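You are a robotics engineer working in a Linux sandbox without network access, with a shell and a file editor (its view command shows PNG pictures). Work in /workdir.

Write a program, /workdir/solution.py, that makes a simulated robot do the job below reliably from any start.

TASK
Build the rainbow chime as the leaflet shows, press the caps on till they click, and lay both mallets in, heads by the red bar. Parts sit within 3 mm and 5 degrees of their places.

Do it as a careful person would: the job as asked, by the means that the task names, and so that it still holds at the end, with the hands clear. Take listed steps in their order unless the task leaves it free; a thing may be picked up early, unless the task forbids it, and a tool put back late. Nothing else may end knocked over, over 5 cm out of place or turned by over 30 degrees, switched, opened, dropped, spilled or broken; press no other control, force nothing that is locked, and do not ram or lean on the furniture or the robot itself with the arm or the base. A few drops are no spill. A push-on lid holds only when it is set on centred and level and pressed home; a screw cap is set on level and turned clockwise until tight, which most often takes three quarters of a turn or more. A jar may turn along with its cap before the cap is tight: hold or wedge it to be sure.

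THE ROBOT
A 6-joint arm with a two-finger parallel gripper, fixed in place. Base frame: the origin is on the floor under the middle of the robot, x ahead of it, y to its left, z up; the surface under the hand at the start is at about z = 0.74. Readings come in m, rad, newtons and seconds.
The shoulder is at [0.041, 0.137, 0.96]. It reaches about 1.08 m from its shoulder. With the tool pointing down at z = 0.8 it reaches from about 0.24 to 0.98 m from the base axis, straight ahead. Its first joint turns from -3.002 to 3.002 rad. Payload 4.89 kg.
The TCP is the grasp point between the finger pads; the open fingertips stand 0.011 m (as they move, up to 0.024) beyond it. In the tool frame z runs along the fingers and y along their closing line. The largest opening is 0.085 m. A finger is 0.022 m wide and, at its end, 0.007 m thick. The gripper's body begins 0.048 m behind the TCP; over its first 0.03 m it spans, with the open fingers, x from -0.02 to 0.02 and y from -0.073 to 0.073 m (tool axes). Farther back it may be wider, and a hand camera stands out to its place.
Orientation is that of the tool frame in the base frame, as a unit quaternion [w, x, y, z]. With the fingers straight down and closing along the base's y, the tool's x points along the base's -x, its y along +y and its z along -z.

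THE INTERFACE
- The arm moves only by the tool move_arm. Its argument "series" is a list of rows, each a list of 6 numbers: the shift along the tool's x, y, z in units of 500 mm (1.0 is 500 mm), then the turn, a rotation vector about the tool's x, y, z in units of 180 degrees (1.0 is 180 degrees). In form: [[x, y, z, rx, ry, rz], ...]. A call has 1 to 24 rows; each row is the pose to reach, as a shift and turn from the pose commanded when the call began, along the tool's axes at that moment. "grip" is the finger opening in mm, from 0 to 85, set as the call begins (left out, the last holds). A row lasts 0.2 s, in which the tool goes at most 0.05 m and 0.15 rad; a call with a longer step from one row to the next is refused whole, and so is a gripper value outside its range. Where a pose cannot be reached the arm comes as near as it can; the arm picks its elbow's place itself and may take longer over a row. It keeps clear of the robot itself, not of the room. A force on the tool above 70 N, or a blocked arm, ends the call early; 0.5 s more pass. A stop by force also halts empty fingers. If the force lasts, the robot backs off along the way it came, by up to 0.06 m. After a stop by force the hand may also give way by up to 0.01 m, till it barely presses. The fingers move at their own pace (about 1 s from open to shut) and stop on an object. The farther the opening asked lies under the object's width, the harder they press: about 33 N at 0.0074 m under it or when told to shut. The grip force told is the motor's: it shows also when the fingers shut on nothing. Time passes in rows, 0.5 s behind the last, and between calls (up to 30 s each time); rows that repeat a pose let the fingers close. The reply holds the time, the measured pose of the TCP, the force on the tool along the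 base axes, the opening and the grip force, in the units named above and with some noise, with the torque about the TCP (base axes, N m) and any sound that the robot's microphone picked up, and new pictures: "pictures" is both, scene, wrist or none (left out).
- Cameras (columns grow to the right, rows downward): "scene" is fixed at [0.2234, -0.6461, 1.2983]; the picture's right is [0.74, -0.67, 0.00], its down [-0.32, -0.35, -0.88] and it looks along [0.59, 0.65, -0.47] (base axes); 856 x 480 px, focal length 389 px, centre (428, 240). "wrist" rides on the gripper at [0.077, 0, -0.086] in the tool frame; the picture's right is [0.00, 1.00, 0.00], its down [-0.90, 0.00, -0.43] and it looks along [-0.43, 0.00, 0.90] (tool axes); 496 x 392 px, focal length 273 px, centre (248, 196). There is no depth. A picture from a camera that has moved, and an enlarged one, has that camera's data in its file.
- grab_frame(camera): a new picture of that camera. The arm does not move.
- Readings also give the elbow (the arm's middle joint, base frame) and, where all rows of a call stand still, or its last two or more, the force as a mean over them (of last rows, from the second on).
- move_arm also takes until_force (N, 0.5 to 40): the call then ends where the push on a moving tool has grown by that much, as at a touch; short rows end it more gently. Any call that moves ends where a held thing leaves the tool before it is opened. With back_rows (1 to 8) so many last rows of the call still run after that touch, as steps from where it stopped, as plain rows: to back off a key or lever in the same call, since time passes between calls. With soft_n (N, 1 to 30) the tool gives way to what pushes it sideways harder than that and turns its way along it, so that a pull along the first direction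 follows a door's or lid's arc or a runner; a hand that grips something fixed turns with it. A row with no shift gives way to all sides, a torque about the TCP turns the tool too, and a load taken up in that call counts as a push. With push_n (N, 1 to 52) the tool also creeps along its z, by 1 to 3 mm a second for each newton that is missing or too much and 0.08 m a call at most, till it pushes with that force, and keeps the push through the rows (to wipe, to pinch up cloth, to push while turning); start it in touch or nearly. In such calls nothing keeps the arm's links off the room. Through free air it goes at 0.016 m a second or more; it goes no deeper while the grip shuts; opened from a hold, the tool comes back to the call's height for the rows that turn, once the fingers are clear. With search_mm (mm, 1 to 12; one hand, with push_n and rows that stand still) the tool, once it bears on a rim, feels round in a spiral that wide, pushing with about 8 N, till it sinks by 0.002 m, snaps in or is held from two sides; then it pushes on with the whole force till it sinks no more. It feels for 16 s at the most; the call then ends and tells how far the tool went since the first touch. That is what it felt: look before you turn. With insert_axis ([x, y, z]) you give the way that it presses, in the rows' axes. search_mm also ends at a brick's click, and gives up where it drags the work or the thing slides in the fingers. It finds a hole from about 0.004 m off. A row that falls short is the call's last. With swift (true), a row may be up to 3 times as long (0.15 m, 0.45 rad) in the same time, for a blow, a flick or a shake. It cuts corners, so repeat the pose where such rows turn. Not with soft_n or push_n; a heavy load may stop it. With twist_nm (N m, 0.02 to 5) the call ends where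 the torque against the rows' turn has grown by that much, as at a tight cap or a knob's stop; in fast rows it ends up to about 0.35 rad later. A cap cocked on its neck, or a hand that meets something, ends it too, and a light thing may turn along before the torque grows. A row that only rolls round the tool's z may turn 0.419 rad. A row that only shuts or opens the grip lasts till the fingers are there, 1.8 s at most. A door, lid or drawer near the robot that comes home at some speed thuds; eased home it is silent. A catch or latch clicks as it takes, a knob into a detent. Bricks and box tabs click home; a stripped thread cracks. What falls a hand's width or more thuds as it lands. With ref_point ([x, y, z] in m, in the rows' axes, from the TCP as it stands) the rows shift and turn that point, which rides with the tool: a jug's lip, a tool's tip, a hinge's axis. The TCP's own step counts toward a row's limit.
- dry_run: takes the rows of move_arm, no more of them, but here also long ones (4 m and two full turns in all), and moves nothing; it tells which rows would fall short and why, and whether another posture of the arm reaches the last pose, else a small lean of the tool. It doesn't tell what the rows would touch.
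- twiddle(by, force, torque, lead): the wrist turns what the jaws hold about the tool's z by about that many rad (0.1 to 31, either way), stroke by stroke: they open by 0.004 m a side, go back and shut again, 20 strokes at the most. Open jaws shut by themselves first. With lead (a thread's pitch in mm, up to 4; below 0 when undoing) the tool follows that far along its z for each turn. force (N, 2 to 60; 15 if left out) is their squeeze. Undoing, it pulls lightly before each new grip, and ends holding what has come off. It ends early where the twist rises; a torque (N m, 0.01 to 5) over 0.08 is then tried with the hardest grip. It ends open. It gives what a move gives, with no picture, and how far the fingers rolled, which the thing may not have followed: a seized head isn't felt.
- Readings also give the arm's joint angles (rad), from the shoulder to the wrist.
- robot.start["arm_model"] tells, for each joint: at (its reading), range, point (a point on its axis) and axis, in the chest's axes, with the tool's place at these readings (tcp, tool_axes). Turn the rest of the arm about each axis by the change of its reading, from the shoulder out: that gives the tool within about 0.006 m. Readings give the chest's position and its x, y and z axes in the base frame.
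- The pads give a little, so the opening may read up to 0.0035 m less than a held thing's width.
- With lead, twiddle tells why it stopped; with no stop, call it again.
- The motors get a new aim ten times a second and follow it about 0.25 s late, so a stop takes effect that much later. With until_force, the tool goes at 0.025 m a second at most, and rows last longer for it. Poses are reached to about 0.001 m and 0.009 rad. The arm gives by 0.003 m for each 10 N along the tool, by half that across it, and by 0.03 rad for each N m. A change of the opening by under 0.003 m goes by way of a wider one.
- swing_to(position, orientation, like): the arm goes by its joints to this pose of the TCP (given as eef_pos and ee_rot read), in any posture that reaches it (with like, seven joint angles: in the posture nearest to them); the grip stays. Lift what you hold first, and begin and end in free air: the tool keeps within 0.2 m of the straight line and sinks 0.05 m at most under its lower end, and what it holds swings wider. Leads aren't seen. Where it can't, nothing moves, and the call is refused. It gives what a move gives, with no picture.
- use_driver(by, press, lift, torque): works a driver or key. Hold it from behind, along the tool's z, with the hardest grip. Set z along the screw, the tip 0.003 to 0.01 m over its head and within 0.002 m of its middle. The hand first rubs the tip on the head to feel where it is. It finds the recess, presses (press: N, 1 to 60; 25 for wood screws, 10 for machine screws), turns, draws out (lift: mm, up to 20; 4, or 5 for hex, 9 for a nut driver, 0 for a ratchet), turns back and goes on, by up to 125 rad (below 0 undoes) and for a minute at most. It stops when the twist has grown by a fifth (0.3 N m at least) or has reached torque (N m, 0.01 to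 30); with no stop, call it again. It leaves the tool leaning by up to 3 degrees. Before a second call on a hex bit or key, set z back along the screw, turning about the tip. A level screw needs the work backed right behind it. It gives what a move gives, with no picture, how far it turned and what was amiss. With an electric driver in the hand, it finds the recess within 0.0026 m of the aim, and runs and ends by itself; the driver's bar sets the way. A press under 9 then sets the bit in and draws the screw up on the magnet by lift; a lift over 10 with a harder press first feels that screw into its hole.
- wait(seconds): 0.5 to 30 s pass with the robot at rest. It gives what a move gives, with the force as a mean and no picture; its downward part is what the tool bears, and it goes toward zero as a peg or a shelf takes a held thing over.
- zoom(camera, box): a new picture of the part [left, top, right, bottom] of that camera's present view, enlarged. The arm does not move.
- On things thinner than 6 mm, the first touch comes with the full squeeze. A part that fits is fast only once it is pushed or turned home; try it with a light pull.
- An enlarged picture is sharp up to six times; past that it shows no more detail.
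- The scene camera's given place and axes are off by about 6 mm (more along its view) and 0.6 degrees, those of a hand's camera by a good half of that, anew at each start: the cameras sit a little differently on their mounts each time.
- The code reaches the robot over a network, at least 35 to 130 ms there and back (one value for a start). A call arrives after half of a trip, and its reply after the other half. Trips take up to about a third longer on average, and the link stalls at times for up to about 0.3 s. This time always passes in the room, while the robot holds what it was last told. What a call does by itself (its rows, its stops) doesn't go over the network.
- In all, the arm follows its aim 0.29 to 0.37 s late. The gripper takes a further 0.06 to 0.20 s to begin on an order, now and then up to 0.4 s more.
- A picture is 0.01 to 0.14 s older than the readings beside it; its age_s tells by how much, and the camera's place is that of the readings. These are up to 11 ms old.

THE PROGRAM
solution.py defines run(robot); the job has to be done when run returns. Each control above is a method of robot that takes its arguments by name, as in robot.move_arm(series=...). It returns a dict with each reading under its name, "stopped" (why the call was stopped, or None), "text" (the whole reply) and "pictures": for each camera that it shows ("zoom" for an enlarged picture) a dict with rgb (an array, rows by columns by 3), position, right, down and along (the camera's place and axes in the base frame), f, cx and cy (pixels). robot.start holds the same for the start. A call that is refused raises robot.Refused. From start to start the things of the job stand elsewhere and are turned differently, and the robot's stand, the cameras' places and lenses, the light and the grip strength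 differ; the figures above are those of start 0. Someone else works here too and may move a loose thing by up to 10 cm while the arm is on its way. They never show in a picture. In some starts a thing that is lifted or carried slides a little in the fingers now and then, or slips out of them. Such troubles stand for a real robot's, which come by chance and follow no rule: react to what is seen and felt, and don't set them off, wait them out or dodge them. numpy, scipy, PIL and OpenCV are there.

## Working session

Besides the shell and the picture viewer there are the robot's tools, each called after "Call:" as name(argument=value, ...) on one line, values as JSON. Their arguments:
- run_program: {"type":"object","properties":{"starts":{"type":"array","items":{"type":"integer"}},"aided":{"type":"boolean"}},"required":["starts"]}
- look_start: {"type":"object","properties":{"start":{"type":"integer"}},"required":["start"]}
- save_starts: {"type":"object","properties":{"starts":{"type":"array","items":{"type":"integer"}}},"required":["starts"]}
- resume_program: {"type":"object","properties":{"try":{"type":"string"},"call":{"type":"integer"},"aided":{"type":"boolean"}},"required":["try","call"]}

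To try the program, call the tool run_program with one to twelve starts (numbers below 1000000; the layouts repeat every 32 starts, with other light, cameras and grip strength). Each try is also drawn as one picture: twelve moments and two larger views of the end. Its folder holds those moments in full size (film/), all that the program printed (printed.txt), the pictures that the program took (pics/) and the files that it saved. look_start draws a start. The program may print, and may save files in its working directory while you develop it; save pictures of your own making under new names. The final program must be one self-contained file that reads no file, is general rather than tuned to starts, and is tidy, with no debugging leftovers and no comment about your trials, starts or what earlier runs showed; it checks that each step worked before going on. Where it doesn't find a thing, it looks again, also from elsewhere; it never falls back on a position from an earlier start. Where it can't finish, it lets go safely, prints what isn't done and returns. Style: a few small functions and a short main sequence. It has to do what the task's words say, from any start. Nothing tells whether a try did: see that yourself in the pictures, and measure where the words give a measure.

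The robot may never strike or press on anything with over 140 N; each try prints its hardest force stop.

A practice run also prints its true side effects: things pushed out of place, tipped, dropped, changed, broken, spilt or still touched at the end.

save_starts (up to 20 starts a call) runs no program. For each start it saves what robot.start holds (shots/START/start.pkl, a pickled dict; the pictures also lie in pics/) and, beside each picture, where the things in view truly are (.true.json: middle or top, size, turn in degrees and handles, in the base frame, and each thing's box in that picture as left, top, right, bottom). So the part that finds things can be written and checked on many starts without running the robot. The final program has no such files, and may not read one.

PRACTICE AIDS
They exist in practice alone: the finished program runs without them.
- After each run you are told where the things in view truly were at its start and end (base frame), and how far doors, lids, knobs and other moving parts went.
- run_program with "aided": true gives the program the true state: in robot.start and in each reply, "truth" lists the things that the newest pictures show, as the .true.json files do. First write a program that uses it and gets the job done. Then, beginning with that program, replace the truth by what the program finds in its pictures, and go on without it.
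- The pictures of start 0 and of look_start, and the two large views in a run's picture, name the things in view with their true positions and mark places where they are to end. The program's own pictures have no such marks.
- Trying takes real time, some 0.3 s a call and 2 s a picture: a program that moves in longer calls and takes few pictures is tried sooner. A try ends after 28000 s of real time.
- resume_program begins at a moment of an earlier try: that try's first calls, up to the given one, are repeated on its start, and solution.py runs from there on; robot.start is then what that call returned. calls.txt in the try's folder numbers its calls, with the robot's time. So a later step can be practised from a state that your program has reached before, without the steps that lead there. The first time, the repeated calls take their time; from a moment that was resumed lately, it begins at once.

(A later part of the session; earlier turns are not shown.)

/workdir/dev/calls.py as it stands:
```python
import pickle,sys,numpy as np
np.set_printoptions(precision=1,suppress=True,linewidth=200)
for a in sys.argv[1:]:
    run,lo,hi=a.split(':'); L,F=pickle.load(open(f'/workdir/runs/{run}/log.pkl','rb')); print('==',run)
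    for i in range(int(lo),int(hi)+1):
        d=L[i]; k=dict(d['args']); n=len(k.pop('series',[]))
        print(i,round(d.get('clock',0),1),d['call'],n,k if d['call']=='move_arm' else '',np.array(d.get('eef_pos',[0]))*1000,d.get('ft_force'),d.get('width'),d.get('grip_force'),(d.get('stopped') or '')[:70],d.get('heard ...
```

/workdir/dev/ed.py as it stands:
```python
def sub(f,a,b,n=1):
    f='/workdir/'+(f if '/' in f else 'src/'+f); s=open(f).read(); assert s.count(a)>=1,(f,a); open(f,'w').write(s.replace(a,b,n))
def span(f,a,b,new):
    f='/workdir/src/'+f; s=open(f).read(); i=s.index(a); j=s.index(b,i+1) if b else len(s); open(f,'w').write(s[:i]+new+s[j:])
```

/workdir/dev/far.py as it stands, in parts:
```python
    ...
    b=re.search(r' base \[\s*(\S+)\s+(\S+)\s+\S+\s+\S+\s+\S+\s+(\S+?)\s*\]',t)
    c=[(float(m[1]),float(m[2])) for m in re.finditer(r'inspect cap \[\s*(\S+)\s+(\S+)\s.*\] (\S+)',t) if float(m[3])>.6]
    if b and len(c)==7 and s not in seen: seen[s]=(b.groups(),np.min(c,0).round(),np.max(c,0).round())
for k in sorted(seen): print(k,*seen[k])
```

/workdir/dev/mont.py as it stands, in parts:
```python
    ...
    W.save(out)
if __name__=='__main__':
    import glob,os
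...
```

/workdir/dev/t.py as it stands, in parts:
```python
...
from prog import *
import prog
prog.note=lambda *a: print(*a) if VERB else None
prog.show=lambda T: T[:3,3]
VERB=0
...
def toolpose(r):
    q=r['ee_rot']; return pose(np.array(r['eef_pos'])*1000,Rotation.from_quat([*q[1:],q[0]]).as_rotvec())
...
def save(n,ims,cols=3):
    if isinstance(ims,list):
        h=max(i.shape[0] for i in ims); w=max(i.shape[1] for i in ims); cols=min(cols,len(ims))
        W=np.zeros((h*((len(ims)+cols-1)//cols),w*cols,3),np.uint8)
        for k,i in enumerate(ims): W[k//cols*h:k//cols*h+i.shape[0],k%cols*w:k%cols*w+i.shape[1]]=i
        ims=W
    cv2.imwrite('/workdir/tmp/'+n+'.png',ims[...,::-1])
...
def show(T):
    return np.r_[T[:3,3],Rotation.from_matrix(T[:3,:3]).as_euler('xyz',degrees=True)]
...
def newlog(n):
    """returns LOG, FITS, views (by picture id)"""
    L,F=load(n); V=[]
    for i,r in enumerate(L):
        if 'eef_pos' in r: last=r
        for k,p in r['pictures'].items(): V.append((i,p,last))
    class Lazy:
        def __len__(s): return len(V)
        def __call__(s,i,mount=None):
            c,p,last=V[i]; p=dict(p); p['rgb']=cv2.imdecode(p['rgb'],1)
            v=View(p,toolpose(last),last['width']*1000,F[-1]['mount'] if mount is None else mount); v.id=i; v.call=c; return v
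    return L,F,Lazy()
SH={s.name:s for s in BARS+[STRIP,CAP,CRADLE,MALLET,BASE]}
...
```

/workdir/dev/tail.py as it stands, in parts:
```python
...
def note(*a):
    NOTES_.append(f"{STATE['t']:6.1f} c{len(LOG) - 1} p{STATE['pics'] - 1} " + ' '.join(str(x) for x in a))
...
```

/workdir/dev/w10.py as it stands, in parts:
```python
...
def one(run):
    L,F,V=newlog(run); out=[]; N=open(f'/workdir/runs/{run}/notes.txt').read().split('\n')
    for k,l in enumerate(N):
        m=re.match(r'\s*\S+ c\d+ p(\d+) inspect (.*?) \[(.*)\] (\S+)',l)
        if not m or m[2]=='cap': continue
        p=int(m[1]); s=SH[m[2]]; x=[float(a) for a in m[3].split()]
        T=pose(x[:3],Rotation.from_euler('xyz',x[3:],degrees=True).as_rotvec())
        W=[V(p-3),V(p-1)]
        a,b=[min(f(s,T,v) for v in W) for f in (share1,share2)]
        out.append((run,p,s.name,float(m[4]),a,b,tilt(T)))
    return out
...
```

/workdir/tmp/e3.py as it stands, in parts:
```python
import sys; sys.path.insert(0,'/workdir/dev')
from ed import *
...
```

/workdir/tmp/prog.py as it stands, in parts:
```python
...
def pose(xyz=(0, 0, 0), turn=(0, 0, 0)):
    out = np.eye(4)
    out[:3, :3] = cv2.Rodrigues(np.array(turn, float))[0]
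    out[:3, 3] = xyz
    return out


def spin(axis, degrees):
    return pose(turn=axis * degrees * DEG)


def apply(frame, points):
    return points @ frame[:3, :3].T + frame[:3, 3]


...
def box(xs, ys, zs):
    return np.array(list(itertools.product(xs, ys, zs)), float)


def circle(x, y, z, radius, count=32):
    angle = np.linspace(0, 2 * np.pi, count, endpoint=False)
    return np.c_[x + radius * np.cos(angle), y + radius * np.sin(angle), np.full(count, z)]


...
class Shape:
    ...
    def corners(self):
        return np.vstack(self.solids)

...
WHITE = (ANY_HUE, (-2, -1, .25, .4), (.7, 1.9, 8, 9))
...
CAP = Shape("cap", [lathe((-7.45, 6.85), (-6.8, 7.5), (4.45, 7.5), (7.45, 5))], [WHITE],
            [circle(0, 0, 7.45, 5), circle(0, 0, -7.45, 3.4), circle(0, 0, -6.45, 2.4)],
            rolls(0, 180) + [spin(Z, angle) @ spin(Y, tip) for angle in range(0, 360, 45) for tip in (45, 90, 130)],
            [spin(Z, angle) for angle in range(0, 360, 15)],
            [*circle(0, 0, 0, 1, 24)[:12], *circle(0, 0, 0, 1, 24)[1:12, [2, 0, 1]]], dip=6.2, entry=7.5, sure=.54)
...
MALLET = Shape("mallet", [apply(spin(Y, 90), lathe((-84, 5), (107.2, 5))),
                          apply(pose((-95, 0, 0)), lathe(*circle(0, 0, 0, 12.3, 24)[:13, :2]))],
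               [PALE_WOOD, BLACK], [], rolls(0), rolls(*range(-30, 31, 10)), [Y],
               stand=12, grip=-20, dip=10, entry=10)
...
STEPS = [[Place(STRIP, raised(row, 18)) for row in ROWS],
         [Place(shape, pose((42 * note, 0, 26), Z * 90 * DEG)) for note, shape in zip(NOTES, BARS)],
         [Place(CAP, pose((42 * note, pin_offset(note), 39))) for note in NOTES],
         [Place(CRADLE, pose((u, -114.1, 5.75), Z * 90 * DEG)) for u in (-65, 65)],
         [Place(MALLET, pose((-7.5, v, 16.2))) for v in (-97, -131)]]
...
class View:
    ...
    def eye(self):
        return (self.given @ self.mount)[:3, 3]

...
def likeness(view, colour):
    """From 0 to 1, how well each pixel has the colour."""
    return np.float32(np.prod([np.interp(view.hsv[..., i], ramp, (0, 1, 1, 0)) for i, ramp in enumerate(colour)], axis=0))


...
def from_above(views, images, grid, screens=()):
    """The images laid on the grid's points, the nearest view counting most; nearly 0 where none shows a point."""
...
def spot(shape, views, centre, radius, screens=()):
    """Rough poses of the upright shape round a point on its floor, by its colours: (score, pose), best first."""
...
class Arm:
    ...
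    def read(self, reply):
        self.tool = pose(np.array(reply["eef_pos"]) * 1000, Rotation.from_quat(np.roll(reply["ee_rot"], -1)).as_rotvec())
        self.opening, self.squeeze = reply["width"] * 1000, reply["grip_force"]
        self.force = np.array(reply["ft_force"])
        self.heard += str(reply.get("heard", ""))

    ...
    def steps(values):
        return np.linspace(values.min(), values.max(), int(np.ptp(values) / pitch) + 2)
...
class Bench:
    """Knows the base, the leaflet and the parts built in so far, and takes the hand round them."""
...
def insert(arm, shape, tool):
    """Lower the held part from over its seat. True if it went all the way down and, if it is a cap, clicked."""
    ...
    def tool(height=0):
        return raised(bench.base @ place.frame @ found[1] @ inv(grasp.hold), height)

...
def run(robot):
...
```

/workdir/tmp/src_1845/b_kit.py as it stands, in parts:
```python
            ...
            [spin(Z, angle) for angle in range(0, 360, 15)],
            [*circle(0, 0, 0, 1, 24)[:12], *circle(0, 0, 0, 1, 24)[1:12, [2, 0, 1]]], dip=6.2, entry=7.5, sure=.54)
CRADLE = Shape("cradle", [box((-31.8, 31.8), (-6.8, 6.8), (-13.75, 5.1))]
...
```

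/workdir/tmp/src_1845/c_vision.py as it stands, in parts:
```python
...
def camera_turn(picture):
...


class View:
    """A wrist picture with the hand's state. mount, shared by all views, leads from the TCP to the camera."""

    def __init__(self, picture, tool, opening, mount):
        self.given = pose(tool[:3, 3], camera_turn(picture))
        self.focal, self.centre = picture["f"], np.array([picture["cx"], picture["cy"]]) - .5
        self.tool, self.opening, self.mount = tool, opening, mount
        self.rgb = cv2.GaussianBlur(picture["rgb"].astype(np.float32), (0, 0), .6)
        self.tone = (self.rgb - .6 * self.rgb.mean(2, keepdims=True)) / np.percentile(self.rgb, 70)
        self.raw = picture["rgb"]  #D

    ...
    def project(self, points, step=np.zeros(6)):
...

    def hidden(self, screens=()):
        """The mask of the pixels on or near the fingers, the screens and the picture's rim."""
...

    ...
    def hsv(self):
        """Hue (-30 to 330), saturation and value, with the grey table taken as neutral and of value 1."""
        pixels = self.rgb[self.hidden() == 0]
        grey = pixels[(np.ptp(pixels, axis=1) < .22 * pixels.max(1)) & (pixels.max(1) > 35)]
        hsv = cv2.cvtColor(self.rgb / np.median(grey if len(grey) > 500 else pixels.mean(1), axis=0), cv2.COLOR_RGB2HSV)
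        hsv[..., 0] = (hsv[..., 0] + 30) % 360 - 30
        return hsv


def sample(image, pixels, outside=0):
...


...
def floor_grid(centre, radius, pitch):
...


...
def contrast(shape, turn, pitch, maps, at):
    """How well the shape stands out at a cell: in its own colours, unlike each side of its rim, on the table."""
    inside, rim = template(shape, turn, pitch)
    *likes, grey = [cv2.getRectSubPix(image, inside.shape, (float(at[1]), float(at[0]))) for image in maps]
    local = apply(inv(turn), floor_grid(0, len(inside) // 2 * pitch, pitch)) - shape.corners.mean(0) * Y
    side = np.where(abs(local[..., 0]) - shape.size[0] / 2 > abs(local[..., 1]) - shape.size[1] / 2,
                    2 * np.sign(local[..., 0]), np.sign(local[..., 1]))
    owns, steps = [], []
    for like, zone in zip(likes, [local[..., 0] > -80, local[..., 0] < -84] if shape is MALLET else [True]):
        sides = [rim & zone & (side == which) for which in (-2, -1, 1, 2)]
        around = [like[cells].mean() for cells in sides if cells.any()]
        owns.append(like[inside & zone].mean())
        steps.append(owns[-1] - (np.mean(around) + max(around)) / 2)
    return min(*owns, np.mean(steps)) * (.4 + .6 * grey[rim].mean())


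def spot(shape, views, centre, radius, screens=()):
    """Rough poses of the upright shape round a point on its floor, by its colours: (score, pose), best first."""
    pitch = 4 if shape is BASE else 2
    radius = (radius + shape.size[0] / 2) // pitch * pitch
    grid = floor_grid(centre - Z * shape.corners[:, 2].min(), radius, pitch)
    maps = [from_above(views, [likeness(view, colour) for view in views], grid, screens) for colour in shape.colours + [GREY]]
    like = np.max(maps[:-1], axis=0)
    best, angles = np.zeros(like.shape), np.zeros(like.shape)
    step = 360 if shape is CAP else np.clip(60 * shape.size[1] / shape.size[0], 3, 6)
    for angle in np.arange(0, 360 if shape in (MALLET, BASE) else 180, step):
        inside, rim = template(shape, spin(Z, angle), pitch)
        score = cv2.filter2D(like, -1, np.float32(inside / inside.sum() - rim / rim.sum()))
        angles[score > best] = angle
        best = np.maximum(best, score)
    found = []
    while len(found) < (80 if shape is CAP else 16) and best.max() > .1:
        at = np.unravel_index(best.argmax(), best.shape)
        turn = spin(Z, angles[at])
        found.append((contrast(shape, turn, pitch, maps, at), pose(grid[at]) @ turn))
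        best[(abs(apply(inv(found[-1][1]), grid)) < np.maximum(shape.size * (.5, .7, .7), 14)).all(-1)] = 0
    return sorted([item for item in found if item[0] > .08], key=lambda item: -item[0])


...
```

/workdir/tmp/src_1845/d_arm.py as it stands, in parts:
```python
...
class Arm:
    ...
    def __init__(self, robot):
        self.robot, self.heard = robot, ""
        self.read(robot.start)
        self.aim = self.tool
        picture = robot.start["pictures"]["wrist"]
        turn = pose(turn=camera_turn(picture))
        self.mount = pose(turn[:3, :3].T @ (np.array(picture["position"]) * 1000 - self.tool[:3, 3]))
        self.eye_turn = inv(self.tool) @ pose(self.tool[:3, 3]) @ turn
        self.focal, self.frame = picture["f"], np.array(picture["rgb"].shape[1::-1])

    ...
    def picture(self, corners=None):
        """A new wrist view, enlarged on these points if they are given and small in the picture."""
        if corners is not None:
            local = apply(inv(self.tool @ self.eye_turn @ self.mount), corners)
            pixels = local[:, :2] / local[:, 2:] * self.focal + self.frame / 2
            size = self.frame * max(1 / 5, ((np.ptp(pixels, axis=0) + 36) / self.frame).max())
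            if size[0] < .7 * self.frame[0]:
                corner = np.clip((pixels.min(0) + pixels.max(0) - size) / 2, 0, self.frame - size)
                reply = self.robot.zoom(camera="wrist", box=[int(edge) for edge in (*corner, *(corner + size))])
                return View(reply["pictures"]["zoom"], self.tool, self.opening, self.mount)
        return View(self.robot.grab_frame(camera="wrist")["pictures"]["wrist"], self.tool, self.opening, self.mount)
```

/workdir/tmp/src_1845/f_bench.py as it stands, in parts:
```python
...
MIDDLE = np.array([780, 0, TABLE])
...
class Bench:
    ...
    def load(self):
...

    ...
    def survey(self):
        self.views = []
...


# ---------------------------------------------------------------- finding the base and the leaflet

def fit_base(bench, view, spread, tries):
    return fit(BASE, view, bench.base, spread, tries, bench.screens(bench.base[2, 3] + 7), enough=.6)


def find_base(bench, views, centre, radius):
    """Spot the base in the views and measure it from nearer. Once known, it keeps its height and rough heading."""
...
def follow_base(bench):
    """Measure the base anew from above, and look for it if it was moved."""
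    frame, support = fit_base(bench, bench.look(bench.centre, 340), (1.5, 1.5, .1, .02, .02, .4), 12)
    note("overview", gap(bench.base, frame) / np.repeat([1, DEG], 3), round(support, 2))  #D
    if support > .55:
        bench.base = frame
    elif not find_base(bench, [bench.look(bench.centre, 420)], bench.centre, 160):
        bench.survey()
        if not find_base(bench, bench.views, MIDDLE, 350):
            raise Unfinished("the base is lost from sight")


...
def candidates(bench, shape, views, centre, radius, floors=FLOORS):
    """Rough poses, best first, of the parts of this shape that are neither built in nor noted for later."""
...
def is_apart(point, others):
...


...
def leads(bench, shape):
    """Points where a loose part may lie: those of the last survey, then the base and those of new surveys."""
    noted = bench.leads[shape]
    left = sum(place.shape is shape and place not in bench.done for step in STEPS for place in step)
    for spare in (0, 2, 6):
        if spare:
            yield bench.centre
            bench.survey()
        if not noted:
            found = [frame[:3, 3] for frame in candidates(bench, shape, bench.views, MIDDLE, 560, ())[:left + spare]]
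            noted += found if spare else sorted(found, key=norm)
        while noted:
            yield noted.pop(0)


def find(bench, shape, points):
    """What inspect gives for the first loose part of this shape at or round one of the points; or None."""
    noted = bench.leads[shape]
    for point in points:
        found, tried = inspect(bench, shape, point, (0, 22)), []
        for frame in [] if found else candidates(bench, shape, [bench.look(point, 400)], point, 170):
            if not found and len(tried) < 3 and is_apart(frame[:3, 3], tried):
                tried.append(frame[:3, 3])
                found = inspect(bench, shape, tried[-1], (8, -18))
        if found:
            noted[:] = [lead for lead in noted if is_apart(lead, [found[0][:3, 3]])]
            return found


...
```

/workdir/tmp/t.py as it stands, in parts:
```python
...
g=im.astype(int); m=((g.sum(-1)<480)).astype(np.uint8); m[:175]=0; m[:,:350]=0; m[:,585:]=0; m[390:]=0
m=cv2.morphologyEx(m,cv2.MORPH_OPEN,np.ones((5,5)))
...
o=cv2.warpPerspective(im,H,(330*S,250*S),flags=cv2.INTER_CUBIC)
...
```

```bash
cd /workdir; cat > tmp/e4.py <<'E'
import sys; sys.path.insert(0,'/workdir/dev')
from ed import *
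span('c_vision.py','class View:','        self.rgb = ','''def nearly_grey(pixels, tolerance):
    return pixels[(np.ptp(pixels, axis=1) < tolerance * pixels.max(1)) & (pixels.max(1) > 35)]


class View:
    """A wrist picture with the hand's state. All views share the camera's mount (from the TCP) and colour cast."""

    def __init__(self, picture, arm):
        self.given = pose(arm.tool[:3, 3], camera_turn(picture))
        self.focal, self.centre = picture["f"], np.array([picture["cx"], picture["cy"]]) - .5
        self.tool, self.opening, self.mount, self.cast = arm.tool, arm.opening, arm.mount, arm.cast
''')
span('c_vision.py','        pixels = self.rgb[self.hidden() == 0]','        hsv[..., 0] =','''        pixels = self.rgb[self.hidden() == 0] / self.cast
        grey = nearly_grey(pixels, .12)
        table = self.cast * np.median(grey if len(grey) > 500 else pixels.mean(1), axis=0)
        hsv = cv2.cvtColor(self.rgb / table, cv2.COLOR_RGB2HSV)
''')
sub('d_arm.py','View(reply["pictures"]["zoom"], self.tool, self.opening, self.mount)','View(reply["pictures"]["zoom"], self)')
sub('d_arm.py','["pictures"]["wrist"], self.tool, self.opening, self.mount)','["pictures"]["wrist"], self)')
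sub('d_arm.py','self.robot, self.heard = robot, ""','self.robot, self.heard, self.cast = robot, "", np.ones(3, np.float32)')
sub('f_bench.py','''def fit_base(''','''def find_cast(bench):
    """The camera's colour cast, from the grey table and the white paper that fill most of the place of work."""
    grid, cast = floor_grid(MIDDLE, 250, 10), bench.arm.cast
    pixels = np.vstack([sample(view.rgb * (view.hidden() == 0)[..., None], view.project(grid)).reshape(-1, 3)
                        for view in bench.views])
    cast[:] = 1
    for tolerance in (.35, .25, .15, .1, .1):
        grey = nearly_grey(pixels / cast, tolerance)
        cast *= np.median(grey / grey.mean(1, keepdims=True), axis=0)
    note("cast", cast)  #D


def fit_base(''')
sub('f_bench.py','''        bench.survey()
        if find_base(bench, bench.views, MIDDLE, 350):
            find_leaflet''','''        bench.survey()
        find_cast(bench)
        if find_base(bench, bench.views, MIDDLE, 350):
            find_leaflet''')
sub('f_bench.py','finding the base and the leaflet','getting the bearings')
span('f_bench.py','    noted = bench.leads[shape]\n    left','def find(','''    noted, tried = bench.leads[shape], []
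    left = sum(place.shape is shape and place not in bench.done for step in STEPS for place in step)
    for spare in (0, 2, 6):
        if spare:
            yield bench.centre
            bench.survey()
        if not noted:
            found = [frame[:3, 3] for frame in candidates(bench, shape, bench.views, MIDDLE, 560, ())]
            found = [point for point in found if is_apart(point, tried)][:left + spare]
            noted += found if spare else sorted(found, key=norm)
        while noted:
            tried.append(noted.pop(0))
            yield tried[-1]


''')
sub('dev/t.py',"v=View(p,toolpose(last),last['width']*1000,F[-1]['mount'] if mount is None else mount)","v=View(p,NS(tool=toolpose(last),opening=last['width']*1000,mount=F[-1]['mount'] if mount is None else mount,cast=cast))")
sub('dev/t.py',"    return L,F,Lazy()","    Z_=Lazy(); Z_.cast=cast; find_cast(NS(arm=NS(cast=cast),views=[Z_(i) for i in range(1,10)]))\n    return L,F,Z_")
sub('dev/t.py',"L,F=load(n); V=[]","L,F=load(n); V=[]; cast=np.ones(3,np.float32)")
sub('dev/t.py',"import prog\n","import prog\nfrom types import SimpleNamespace as NS\n")
E
python tmp/e4.py; cd dev; cat > w15.py <<'E'
from t import *
from multiprocessing import Pool
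def one(run):
    try: L,F,V=newlog(run)
    except Exception as e: return None
    B=[f for f in F if f['shape']=='base' and f['out'][1]>.5]
    if not B: return None
    T=B[0]['out'][0]; ring=apply(T,np.vstack([box((-172,172),range(-150,70,5),[-18])]))
    px=np.vstack([sample(v.rgb*(v.hidden()==0)[...,None],v.project(ring)) for v in map(V,range(1,11))]); px=px[px.max(1)>35]
    c=np.median(px/px.mean(1,keepdims=True),axis=0)
    return run[4:].replace('start',''),V.cast,abs(c/V.cast-1).max()
runs={r.split('start')[1]:r for r in sorted(os.listdir('../runs')) if r[:3]>='009' and r[:3] not in('025','026')}
with Pool(4) as p: R=[r for r in p.map(one,list(runs.values())) if r]
R.sort(key=lambda r:r[1][0]/r[1][2])
print(len(R),'max err',max(r[2] for r in R)); print(' '.join(f"{r[0]}:{r[1][0]/r[1][2]:.2f}/{r[1][1]:.2f}" for r in R))
E
nproc; python w15.py
```

```text
2
40 max err 0.019277573
68:1.00/1.00 98:1.01/1.00 73:1.04/1.00 99:1.04/1.00 70:1.06/1.01 65:1.07/1.00 37:1.07/1.01 40:1.07/1.01 41:1.08/1.00 79:1.08/1.00 13:1.08/1.00 75:1.09/1.00 35:1.09/1.01 34:1.09/1.00 38:1.09/1.00 77:1.09/1.00 72:1.10/1.01 100:1.11/0.99 78:1.11/1.01 96:1.14/1.01 43:1.15/1.00 36:1.15/1.00 67:1.16/1.01 33:1.17/1.00 12:1.17/1.02 69:1.18/0.98 42:1.18/1.00 66:1.19/0.99 74:1.19/0.99 76:1.19/1.00 32:1.19/0.99 45:1.20/0.99 44:1.25/1.00 7:1.26/1.00 71:1.28/0.99 39:1.28/1.01 3:1.29/1.00 97:1.29/0.98 107:1.32/0.99 46:1.32/0.99
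```

```bash
cd /workdir/dev; cat > w16.py <<'E'
"""spotting in the surveys of logged runs: weakest true lead against strongest false one"""
from t import *
import re
from multiprocessing import Pool
def one(run):
    L,F,V=newlog(run); txt=open(f'../runs/{run}/notes.txt').read(); out={}
    if 'DROP' in txt: return None
    ids=[i for i in range(len(V)) if abs(V.pose(i)[2,3]-1060)<3]
    surveys=[ids[k:k+9] for k in range(len(ids)-8) if ids[k+8]-ids[k]==8 and abs(V.pose(ids[k])[1,3]+275)<6]
    for k,step in enumerate(STEPS):
        for shape in {p.shape for p in step}:
            if shape.name[:3] not in WANT and 'all' not in WANT: continue
            ins=[(int(m[1]),np.array([float(m[2]),float(m[3])])) for m in re.finditer(r'p(\d+) inspect '+shape.name+r' \[\s*(\S+)\s+(\S+)\s.*\] (\S+)\n.* plan',txt)]
            n=sum(p.shape is shape for p in step)
            if len(ins)!=n and run!='027_start107': continue
            if not ins: continue
            sv=[s for s in surveys if s[-1]<ins[0][0]][-1]
            b=Bench(NS(holding=False,tool=np.eye(4))); b.base=[f for f in F if f['shape']=='base' and f['out'][1]>.5 and f['views'][0]<ins[0][0]][-1]['out'][0]
            b.done=[q for s in STEPS[:k] for q in s]; got=[]
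            prog.note=lambda *a: got.extend(a[2]) if a[0]=='spot' else None
            c=candidates(b,shape,[V(i) for i in sv],MIDDLE,560,())
            sc=[s for s,f in spot(shape,[V(i) for i in sv],np.r_[MIDDLE[:2],b.table+shape.stand],560) if any(norm(f[:3,3]-g[:3,3])<.1 for g in c)]
            tr=[any(norm(f[:2,3]-p)<20 for _,p in ins) for f in c][:len(sc)]
            T=[s for s,t in zip(sc,tr) if t]; Fa=[s for s,t in zip(sc,tr) if not t]
            out[shape.name[:4]]=(round(min(T[:n]),2) if len(T)>=len(ins) else -1,round(max(Fa+[0]),2))
    return run[4:].replace('start',''),out
WANT=sys.argv[1].split(',')
runs={r.split('start')[1]:r for r in sorted(os.listdir('../runs')) if r[:3] in ('009','010','020','024','027') and os.path.exists(f'../runs/{r}/log.pkl')}
with Pool(2) as p: R=[r for r in p.map(one,list(runs.values())) if r]
for name in sorted({k for _,o in R for k in o}):
    rows=sorted([(o[name][0]-o[name][1],s,o[name]) for s,o in R if name in o])
    print(name,len(rows),' '.join(f"{s}:{a:.2f}/{b:.2f}" for _,s,(a,b) in rows[:9]))
E
python - <<'E'
from ed import *
sub('dev/t.py',"        def __len__(s): return len(V)\n","        def __len__(s): return len(V)\n        def pose(s,i): return toolpose(V[i][2])\n")
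E
time timeout 570 python w16.py cap
```

```text
multiprocessing.pool.RemoteTraceback: 
"""
Traceback (most recent call last):
  File "/workdir/dev/w16.py", line 17, in one
    sv=[s for s in surveys if s[-1]<ins[0][0]][-1]
       ~~~~~~~~~~~~~~~~~~~~~~~~~~~~~~~~~~~~~~~^^^^
IndexError: list index out of range
"""

The above exception was the direct cause of the following exception:

Traceback (most recent call last):
  File "/workdir/dev/w16.py", line 29, in <module>
    with Pool(2) as p: R=[r for r in p.map(one,list(runs.values())) if r]
                                     ~~~~~^^^^^^^^^^^^^^^^^^^^^^^^^
IndexError: list index out of range

real	0m31.152s
user	0m49.986s
sys	0m5.900s
```

```bash
cd /workdir/dev; python - <<'E'
from ed import *
sub('dev/w16.py',"            sv=[s for s in surveys if s[-1]<ins[0][0]][-1]\n","            sv=[s for s in surveys if s[-1]<ins[0][0]]\n            if not sv: continue\n            sv=sv[-1]\n")
E
time timeout 570 python w16.py cap
```

```text
cap 18 107:-1.00/0.47 99:0.26/0.30 78:0.33/0.33 3:0.33/0.32 79:0.36/0.35 77:0.29/0.26 100:0.38/0.32 72:0.37/0.31 66:0.40/0.33
real	0m31.581s
user	0m55.532s
sys	0m6.384s
```

```bash
cd /workdir/dev; cat > w17.py <<'E'
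from t import *
import re
def capsurvey(run):
    L,F,V=newlog(run); txt=open(f'../runs/{run}/notes.txt').read()
    p=int(re.search(r'p(\d+) spot cap',txt)[1])
    ins=[np.array([float(m[2]),float(m[3])]) for m in re.finditer(r'p(\d+) inspect cap \[\s*(\S+)\s+(\S+)\s.*\] (\S+)\n.* plan cap True \[',txt)]
    return [V(i) for i in range(p-8,p+1)],ins
if __name__=='__main__':
  ims=[]
  for run in sys.argv[1:]:
    W,ins=capsurvey(run); grid=floor_grid(np.array([800,-20,747.5]),520,2)[:,110:400]
    m=from_above(W,[likeness(v,WHITE) for v in W],grid)
    im=np.uint8(np.clip(m,0,1)*255)[...,None].repeat(3,2).copy()
    for s,f in spot(CAP,W,np.r_[MIDDLE[:2],740],560)[:13]:
        q=np.int32((f[:2,3]-grid[0,0,:2])/2); ok=any(norm(f[:2,3]-p)<20 for p in ins)
        cv2.putText(im,f'{s:.2f}'[1:],tuple(q+(5,-3)),0,.35,(0,255,0) if ok else (255,80,80),1)
    ims.append(cv2.resize(im,None,fx=1.5,fy=1.5))
  save('m',ims,3)
E
python w17.py 027_start99 027_start78 027_start107
```

```text
(no output)
```

View /workdir/tmp/m.png

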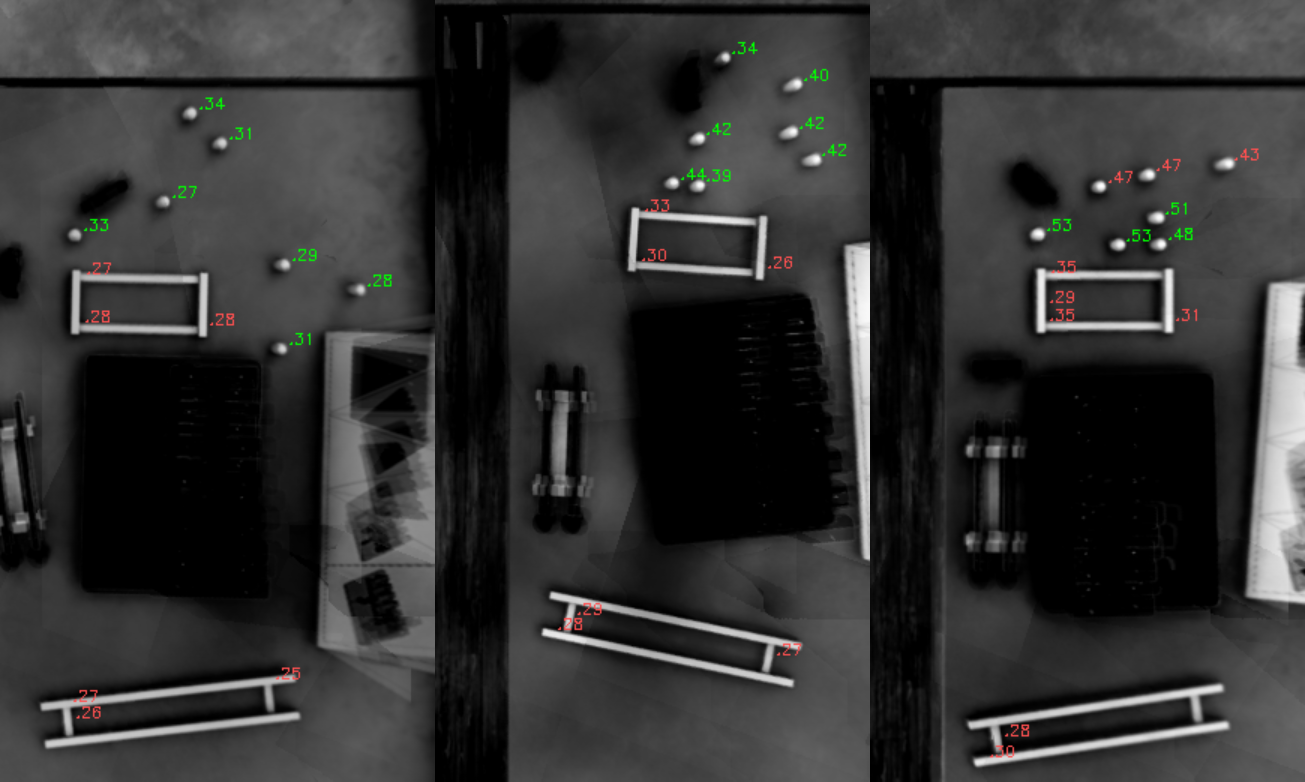

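```bash
cd /workdir/dev; python - <<'E'
from ed import *
sub('c_vision.py',"""        owns.append(like[inside & zone].mean())
        steps.append(owns[-1] - (np.mean(around) + max(around)) / 2)
""","""        worst = np.percentile(like[rim], 95) if shape is CAP else max(around)
        owns.append(like[inside & zone].mean())
        steps.append(owns[-1] - (np.mean(around) + worst) / 2)
""")
sub('dev/w16.py',"and run!='027_start107'","")
E
time timeout 570 python w16.py all
```

```text
blue 21 96:0.66/0.12 107:0.71/0.11 66:0.72/0.12 69:0.72/0.12 98:0.72/0.12 12:0.79/0.14 79:0.79/0.13 68:0.81/0.14 78:0.80/0.13
cap 17 3:0.32/0.28 99:0.26/0.22 72:0.36/0.28 100:0.37/0.25 77:0.29/0.11 78:0.32/0.14 66:0.37/0.19 67:0.42/0.23 12:0.45/0.26
cork 21 97:0.71/0.43 100:0.74/0.46 96:0.76/0.47 98:0.76/0.46 12:0.78/0.47 76:0.77/0.46 69:0.81/0.50 107:0.84/0.52 67:0.79/0.47
crad 21 69:0.30/0.23 74:0.52/0.20 78:0.60/0.21 65:0.61/0.20 96:0.62/0.20 99:0.81/0.30 97:0.72/0.20 3:0.83/0.29 12:0.72/0.18
gree 24 107:0.79/0.11 96:0.81/0.12 75:0.83/0.12 98:0.83/0.10 69:0.82/0.09 66:0.85/0.11 8:0.87/0.13 97:0.86/0.12 65:0.87/0.12
mall 22 71:0.10/0.11 7:0.15/0.00 69:0.49/0.10 65:0.54/0.14 8:0.51/0.10 74:0.54/0.13 70:0.55/0.13 78:0.54/0.11 79:0.60/0.17
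oran 22 77:0.59/0.11 76:0.79/0.19 97:0.76/0.15 3:0.81/0.18 107:0.73/0.09 100:0.82/0.16 98:0.75/0.09 67:0.80/0.12 79:0.82/0.14
purp 22 107:0.78/0.12 96:0.79/0.12 69:0.82/0.13 98:0.82/0.13 66:0.83/0.12 68:0.84/0.13 8:0.85/0.12 100:0.88/0.13 3:0.88/0.13
red  21 107:0.65/0.09 96:0.66/0.10 69:0.70/0.10 8:0.79/0.16 98:0.73/0.09 79:0.77/0.12 75:0.76/0.10 72:0.83/0.16 67:0.81/0.13
teal 21 96:0.84/0.13 69:0.84/0.12 107:0.85/0.12 98:0.86/0.13 67:0.90/0.13 8:0.91/0.14 68:0.91/0.13 72:0.92/0.14 77:0.91/0.13
yell 22 66:0.49/0.15 96:0.58/0.13 107:0.62/0.14 69:0.60/0.11 98:0.64/0.14 12:0.67/0.11 76:0.69/0.12 68:0.72/0.14 79:0.71/0.12
real	6m10.471s
user	11m33.018s
sys	0m28.575s
```

```bash
cd /workdir/dev; cat > w18.py <<'E'
from t import *
import re
ims=[]
for a in sys.argv[1:]:
    run,name=a.split(':'); shape=SH[name]
    L,F,V=newlog(run); txt=open(f'../runs/{run}/notes.txt').read()
    p=int(re.search(r'p(\d+) spot '+name,txt)[1]); W=[V(i) for i in range(p-8,p+1)]
    grid=floor_grid(np.array([780,-20,740+shape.stand-shape.corners[:,2].min()]),520,2)[:,90:400]
    im=np.uint8(np.clip(np.dstack([from_above(W,[v.rgb[...,c] for v in W],grid) for c in range(3)]),0,255)).copy()
    for s,f in spot(shape,W,np.r_[MIDDLE[:2],740+shape.stand],560)[:10 if shape is CAP else 4]:
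        q=np.int32((f[:2,3]-grid[0,0,:2])/2)
        cv2.putText(im,f'{s:.2f}'[1:],tuple(q+(5,-3)),0,.35,(0,255,0),1); cv2.circle(im,tuple(q),2,(255,0,0),-1)
    ims.append(cv2.resize(im,None,fx=1.3,fy=1.3))
save('m',ims,3)
E
python w18.py 024_start71:mallet 024_start69:cradle 009_start3:cap
```

```text
(no output)
```

View /workdir/tmp/m.png

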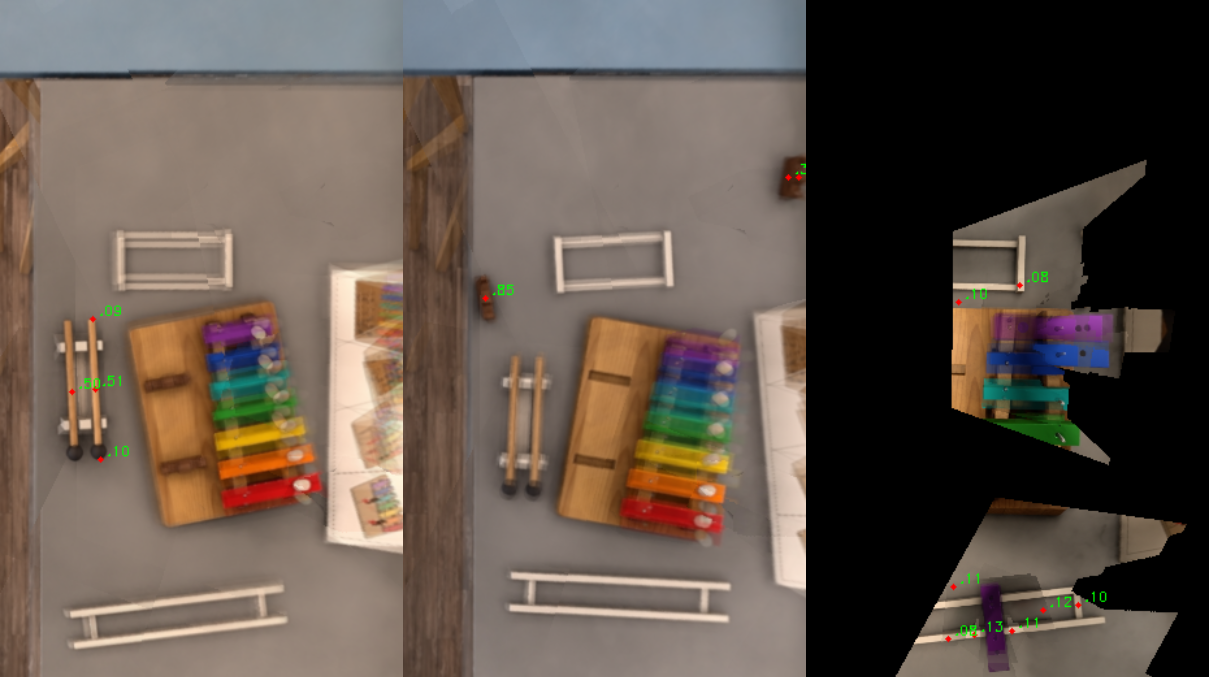

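```bash
cd /workdir/dev; grep -E "spot mallet" ../runs/024_start71/notes.txt | head -1 | cut -c1-200; grep -E "spot mallet" ../runs/009_start7/notes.txt | head -1 | cut -c1-200; grep -E "inspect mallet" ../runs/024_start71/notes.txt; grep -m1 -E "spot cap" ../runs/024_start72/notes.txt | cut -c1-300; cat > w19.py <<'E'
from t import *
L,F,V=newlog('024_start71')
ids=[i for i in range(len(V)) if abs(V.pose(i)[2,3]-1060)<3]
print(ids); print([V.pose(i)[:2,3].round() for i in ids[:3]],V.pose(ids[-9])[:2,3])
E
python w19.py
```

```text
 900.5 c683 p229 spot mallet [(0.61, 586.0, 58.0, 764.0), (0.22, 594.0, 166.0, 764.0), (0.2, 548.0, 62.0, 764.0), (0.19, 578.0, -50.0, 764.0)]
 675.1 c465 p144 spot mallet [(0.49, 548.0, 62.0), (0.45, 586.0, 60.0)]
 908.0 c689 p233 inspect mallet [585.5  58.8 763.4   0.   -0.1 -93.1] 0.85
 947.9 c719 p241 inspect mallet [549.   60.9 763.   -0.   -0.1 -93.1] 0.82
 489.2 c367 p125 spot cap [(0.53, 796.0, -270.0, 747.0), (0.5, 644.0, -300.0, 747.0), (0.5, 748.0, -284.0, 747.0), (0.5, 688.0, -220.0, 747.0), (0.5, 734.0, -220.0, 747.0), (0.49, 640.0, -242.0, 747.0), (0.47, 770.0, -216.0, 747.0), (0.42, 578.0, -106.0, 747.0)]
[1, 2, 3, 4, 5, 6, 7, 8, 9, 19, 20, 27, 28, 38, 41, 42, 43, 44, 45, 46, 119, 120, 121, 122, 123, 124, 125, 193, 194, 195, 196, 197, 198, 199, 200, 201, 221, 222, 223, 224, 225, 226, 227, 228, 229]
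[array([ 443., -277.]), array([521.,   2.]), array([442., 276.])] [ 440.6 -272.5]
```

```bash
cd /workdir/dev; cat > w19.py <<'E'
from t import *
for run,p in (('024_start71',229),('009_start7',144)):
  L,F,V=newlog(run); W=[V(i) for i in range(p-8,p+1)] if p>200 else None
  if W is None:
      ids=[i for i in range(len(V)) if abs(V.pose(i)[2,3]-1060)<3 and i<=p][-9:]; W=[V(i) for i in ids]
  for z in (751,751.5,752,753,754):
    print(run,z,[(round(s,2),*f[:2,3].round().tolist(),round(show(f)[5])) for s,f in spot(MALLET,W,np.r_[570,60,z],100)[:3]])
E
python w19.py | sed 's/np.float[0-9]*//g'
```

```text
024_start71 751 [((0.52), 586.0, 58.0, -96), ((0.2), 648.0, 154.0, 0), ((0.17), 500.0, 172.0, 168)]
024_start71 751.5 [((0.51), 586.0, 58.0, -96), ((0.2), 648.0, 154.0, 0), ((0.17), 500.0, 172.0, 168)]
024_start71 752 [((0.51), 586.0, 58.0, -96), ((0.5), 550.0, 62.0, -96), ((0.2), 648.0, 154.0, 0)]
024_start71 753 [((0.5), 586.0, 58.0, -96), ((0.5), 548.0, 60.0, -96), ((0.2), 648.0, 154.0, 0)]
024_start71 754 [((0.5), 548.0, 60.0, -96), ((0.49), 586.0, 58.0, -96), ((0.2), 648.0, 154.0, 0)]
009_start7 751 [((0.49), 586.0, 60.0, -96), ((0.15), 548.0, 62.0, 90), ((0.14), 594.0, 168.0, 84)]
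009_start7 751.5 [((0.49), 586.0, 60.0, -96), ((0.48), 548.0, 62.0, -96), ((0.14), 594.0, 168.0, 84)]
009_start7 752 [((0.49), 586.0, 60.0, -96), ((0.48), 548.0, 62.0, -96), ((0.13), 594.0, 168.0, 84)]
009_start7 753 [((0.48), 548.0, 62.0, -96), ((0.48), 586.0, 60.0, -96), ((0.13), 594.0, 168.0, 84)]
009_start7 754 [((0.48), 548.0, 62.0, -96), ((0.47), 586.0, 60.0, -96), ((0.12), 594.0, 168.0, 84)]
```

```bash
cd /workdir/dev; python - <<'E'
from ed import *
sub('c_vision.py',"""        turn = spin(Z, angles[at])
        found.append((contrast(shape, turn, pitch, maps, at), pose(grid[at]) @ turn))
""","""        turns = [spin(Z, angles[at] + flip) for flip in ((0, 180) if shape is MALLET else (0,))]
        score, turn = max(((contrast(shape, turn, pitch, maps, at), turn) for turn in turns), key=lambda item: item[0])
        found.append((score, pose(grid[at]) @ turn))
""")
E
python w19.py | sed 's/np.float[0-9]*//g' | sed -n '1p;2p;6p'; python odd.py 027 125 | grep -v -E "hold|inspect|plan|seated|pregrasp" | head -50
```

```text
024_start71 751 [((0.52), 586.0, 58.0, -96), ((0.46), 548.0, 62.0, -90), ((0.2), 648.0, 154.0, 0)]
024_start71 751.5 [((0.51), 586.0, 58.0, -96), ((0.46), 548.0, 62.0, -90), ((0.2), 648.0, 154.0, 0)]
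009_start7 751 [((0.49), 586.0, 60.0, -96), ((0.48), 548.0, 62.0, -90), ((0.14), 594.0, 168.0, 84)]
== 027_start100
cork   73.0 c55 p25 base check [ 0.12 1.12 -0. 0. 0. 0.06] 0.15
cork   77.2 c57 p26 overview [-0.8 6.21 0.02 0. 0. -0.22] 0.14
cork   80.6 c61 p28 base [808.9 141.7 757.5 -0. -0. -80.1] [0.87]
== 027_start107
cap    2314.9 c1845 p1053 TROUBLE cap 0.0 [ 898.1 -246.2 806.2 0.4 -0.2 -30.3]
== 027_start76
cap    504.3 c366 p141 TROUBLE cap 26.3 [ 764.4 -373.6 799. 0.3 -0.2 -30.3]
cradle 882.5 c654 p234 felt [ 0.25 0.05 -0.02] [-0.3 -0.4 0.5]
== 027_start77
cork   78.6 c54 p25 base check [ 4.22 3.24 0.02 -0. -0. 0.16] 0.16
cork   82.6 c56 p26 overview [18.99 1.28 0.02 -0. -0. 0.5 ] 0.25
cork   86.3 c60 p28 base [782.6 -47. 757.5 -0. -0. -92.3] [0.82]
red    204.8 c142 p56 TROUBLE red bar 7.6 [742. 295.7 843.1 -2.1 5.7 99.7]
blue   424.4 c286 p102 TROUBLE blue bar 0.0 [792. 305.4 841.3 0.5 0.4 100. ]
blue   445.7 c299 p107 TROUBLE blue bar 8.0 [801. 305.6 803.4 8.6 -6.2 98.1]
blue   445.7 c299 p107 park [ 552.7 -162. 772.3 -35. -0. 0. ] part [ 551.2 -173.4 756. 46.8 5.3 -3.8] 47
cradle 945.1 c648 p238 felt [-0.11 -1.56 -0.34] [1.4 1.5 8.9]
== 027_start78
yellow 249.0 c178 p65 TROUBLE yellow bar 25.5 [954.9 336.4 794.8 12.1 17.8 -74.5]
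yellow 249.0 c178 p65 park [ 698. -365.2 785.7 -0. -0. -40. ] part [ 700.9 -367.7 765.5 12. 17.9 140. ] 21
== 027_start79
== 027_start96
cradle 895.9 c633 p208 felt [ 0.13 -0.43 0.83] [1.2 0.6 0.4]
== 027_start97
cap    513.7 c373 p135 TROUBLE cap 26.4 [ 583.1 -347.2 802.8 -0.3 0.1 -41.1]
== 027_start98
cap    509.5 c385 p133 TROUBLE cap 26.0 [ 726.8 -311.2 801.1 0.3 -0.2 -31.8]
cap    681.5 c522 p180 pressed [ 0.52 -0.2 -0.31] [-1.2 -0.9 0.6]
cap    685.3 c523 p180 pressed [ 0.62 -0.1 0.69] [-0.6 -0.2 4.7]
cap    702.3 c535 p183 pressed [0.58 0.27 0.46] [0.1 0.2 2.3]
cap    705.9 c536 p183 pressed [0.88 0.37 0.46] [-0.8 0.3 4.4]
cap    723.0 c548 p186 pressed [0.42 0.45 0.79] [0.7 0.3 1.8]
cap    726.7 c549 p186 pressed [0.82 0.55 0.69] [-0.5 -1.4 5.7]
cap    744.5 c562 p189 pressed [0.14 0.12 0.88] [ 3.9 -2.7 1.1]
cap    748.4 c563 p189 pressed [ 0.14 -0.28 0.78] [2.1 0.5 3.5]
cap    753.0 c567 p190 TROUBLE cap 14.9 [763. 123.9 982. 0.1 -0.1 8.9]
cap    753.0 c567 p190 park [ 576.3 -197.1 764.3 -0. -0. -80. ] part [ 576.2 -196. 748. 1.2 5.7 -64.9] 6
cradle 933.0 c706 p241 STOP stopped in row 11: the held thing left the tool; the commanded pose is now the measured one
cradle 933.0 c706 p241 TROUBLE cradle 0.0 [842.5 187.5 806.6 -0.1 0.3 -1.9]
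mallet 1093.5 c814 p281 felt [-0.26 -3.72 3.84] [ 2.7 -0.8 6.5]
== 027_start99
purple 426.9 c303 p99 TROUBLE purple bar 35.9 [725.6 407. 828.5 -0.3 0.3 83.4]
```

```bash
cd /workdir; awk '$1>228 && $1<275' runs/027_start78/notes.txt | grep -v spot | cut -c1-150; awk '$1>650 && $1<800' runs/027_start98/notes.txt | grep -v -E "spot|overview|base check" | cut -c1-140 | awk 'NR<13 || NR>26'; python dev/calls.py 027_start98:519:524
```

```text
 231.1 c169 p64 inspect yellow bar [958.2 339.5 753.8   0.8  -0.1 101.7] 0.87
 231.1 c169 p64 plan yellow bar True
 231.1 c169 p64 plan yellow bar False [954.9 336.3 773.4  11.8  17.6 -74.7] [-0. -1. -0.] 3.9 7.8
 240.0 c172 p65 pregrasp [ 0.02 -0.15 -0.35] 0.8 [ 0.   -0.29 -0.39 -0.5   0.25 -0.18] 0.85
 247.3 c177 p65 gripped 26.2 38.8 [ 0.02 -0.04 -0.44] [0.4 0.2 1.9]
 249.0 c178 p65 TROUBLE yellow bar 25.5 [954.9 336.4 794.8  12.1  17.8 -74.5]
 249.0 c178 p65 park [ 698.  -365.2  785.7   -0.    -0.   -40. ] part [ 700.9 -367.7  765.5   12.    17.9  140. ] 21
 260.9 c182 p65 parked [ 1.5  -0.85 -3.13] [ 0.2 -0.3  1.5]
 268.1 c191 p69 inspect yellow bar [ 704.3 -370.1  743.6    0.4    0.1  140.3] 0.9
 268.1 c191 p69 plan yellow bar True [ 704.4 -370.   765.4   -0.4    0.   -39.7] [-0. -1. -0.] 2.7 2.7
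 272.3 c194 p70 pregrasp [-0.65  0.04 -0.43] 0.8 [-0.18  0.04 -0.18  0.23 -0.09  0.  ] 0.87
 656.5 c505 p175 inspect cap [ 951.1 -249.3  748.1    0.    -0.4   -2.1] 0.77
 656.5 c505 p175 plan cap True [ 950.3 -249.1  766.7    0.1   -6.   -17.1] [0.26 0.97 0.  ] 0.1 0.2
 660.3 c508 p176 pregrasp [-0.21  0.17 -0.73] 0.71 [ 0.19  0.08 -0.86 -0.1   0.17 -0.55] 0.75
 665.2 c511 p176 gripped 14.9 42.0 [ 0.01 -0.26  0.6 ] [-0.5  0.   0.9]
 666.6 c514 p178 wide hold 0.6 0.63
 666.6 c514 p178 hold [-0.29  0.27  0.  ] [0.05 0.15 0.3 ] [0.6] 0.6 14.9
 673.8 c519 p180 hold [0.22 0.07 0.03] [-0.06 -0.03 -1.34] [0.74] 0.74 14.9
 675.9 c520 p180 entry [ 0.04  0.2  -0.5   0.1   0.23 -0.03]
 679.4 c521 p180 sunk [ 0.62 -0.2   0.59] [-0.3 -0.9  0.6] 
 681.5 c522 p180 pressed [ 0.52 -0.2  -0.31] [-1.2 -0.9  0.6] 
 685.3 c523 p180 pressed [ 0.62 -0.1   0.69] [-0.6 -0.2  4.7] 
 693.1 c531 p183 hold [ 0.22 -0.08 -0.02] [ 0.    0.01 -0.55] [0.75] 0.75 14.9
 753.0 c567 p190 TROUBLE cap 14.9 [763.  123.9 982.    0.1  -0.1   8.9]
 753.0 c567 p190 park [ 576.3 -197.1  764.3   -0.    -0.   -80. ] part [ 576.2 -196.   748.     1.2    5.7  -64.9] 6
 762.1 c570 p190 parked [-0.56 -0.01  0.13] [ 0.5 -1.3 -0.1]
 770.1 c579 p194 inspect cap [ 575.3 -195.1  747.4   -0.3   -0.3    0.1] 0.76
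 770.1 c579 p194 plan cap True [ 576.  -195.4  766.9   -0.1    6.   -29.9] [0.5  0.87 0.  ] 0.4 0.5
 774.0 c582 p195 pregrasp [-0.25 -0.2  -0.32] 0.73 [-0.02 -0.22 -0.59 -0.04  0.25 -1.4 ] 0.75
 782.4 c588 p195 gripped 14.8 41.0 [ 0.15  0.23 -0.27] [-0.1  0.4  0.3]
 783.8 c591 p197 wide hold 0.63 0.62
 783.8 c591 p197 hold [-0.57 -0.28 -0.03] [-0.06  0.09  0.17] [0.63] 0.63 14.8
 789.6 c596 p199 hold [ 0.18  0.31 -0.02] [-0.04 -0.    0.04] [0.74] 0.74 14.8
 791.5 c597 p199 entry [ 0.14  0.19  0.44  0.09 -0.07 -0.01]
 794.7 c598 p199 sunk [0.41 0.09 0.67] [ 0.  -0.3  0.3] 
 796.9 c599 p199 pressed [ 0.61 -0.11 -0.53] [ 1.3 -0.1  0.9] snap
== 027_start98
519 0 zoom 0  [0] None None None  
520 675.9 move_arm 7 {} [687.   42.9 823.4] [-0.3, 0.5, 0.6] 0.0149 41.8  
521 679.4 move_arm 14 {'until_force': 6} [687.7  42.5 814. ] [-0.3, -0.9, 0.6] 0.0149 42.2 stopped in row 14: the force on the tool changed by as much as was ask 
522 681.5 move_arm 13 {'until_force': 14} [687.6  42.5 813.1] [-1.2, -0.9, 0.6] 0.0149 42.1 stopped in row 8: the force on the tool changed by as much as was aske 
523 685.3 move_arm 21 {'until_force': 24} [687.7  42.6 814.1] [-0.6, -0.2, 4.7] 0.0149 41.6 stopped in row 16: the force on the tool changed by as much as was ask 
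524 687.0 move_arm 5 {} [688.4  43.3 827.2] [0.4, -0.4, 0.0] 0.0149 42.2  
```

```bash
cd /workdir/dev; python - <<'E'
from ed import *
sub('b_kit.py',"dip=6.2, entry=7.5","dip=5.7, entry=7.5")
E
cat tail.py | grep -n "_vi" ; python build.py; rm -rf ../tmp/src_last; cp -r ../src ../tmp/src_last
```

```text
11:_view_init = View.__init__
12:def _vi(self, *a):
13:    _view_init(self, *a); self.id = STATE['pics'] - 1
14:View.__init__ = _vi
1399 lines
```

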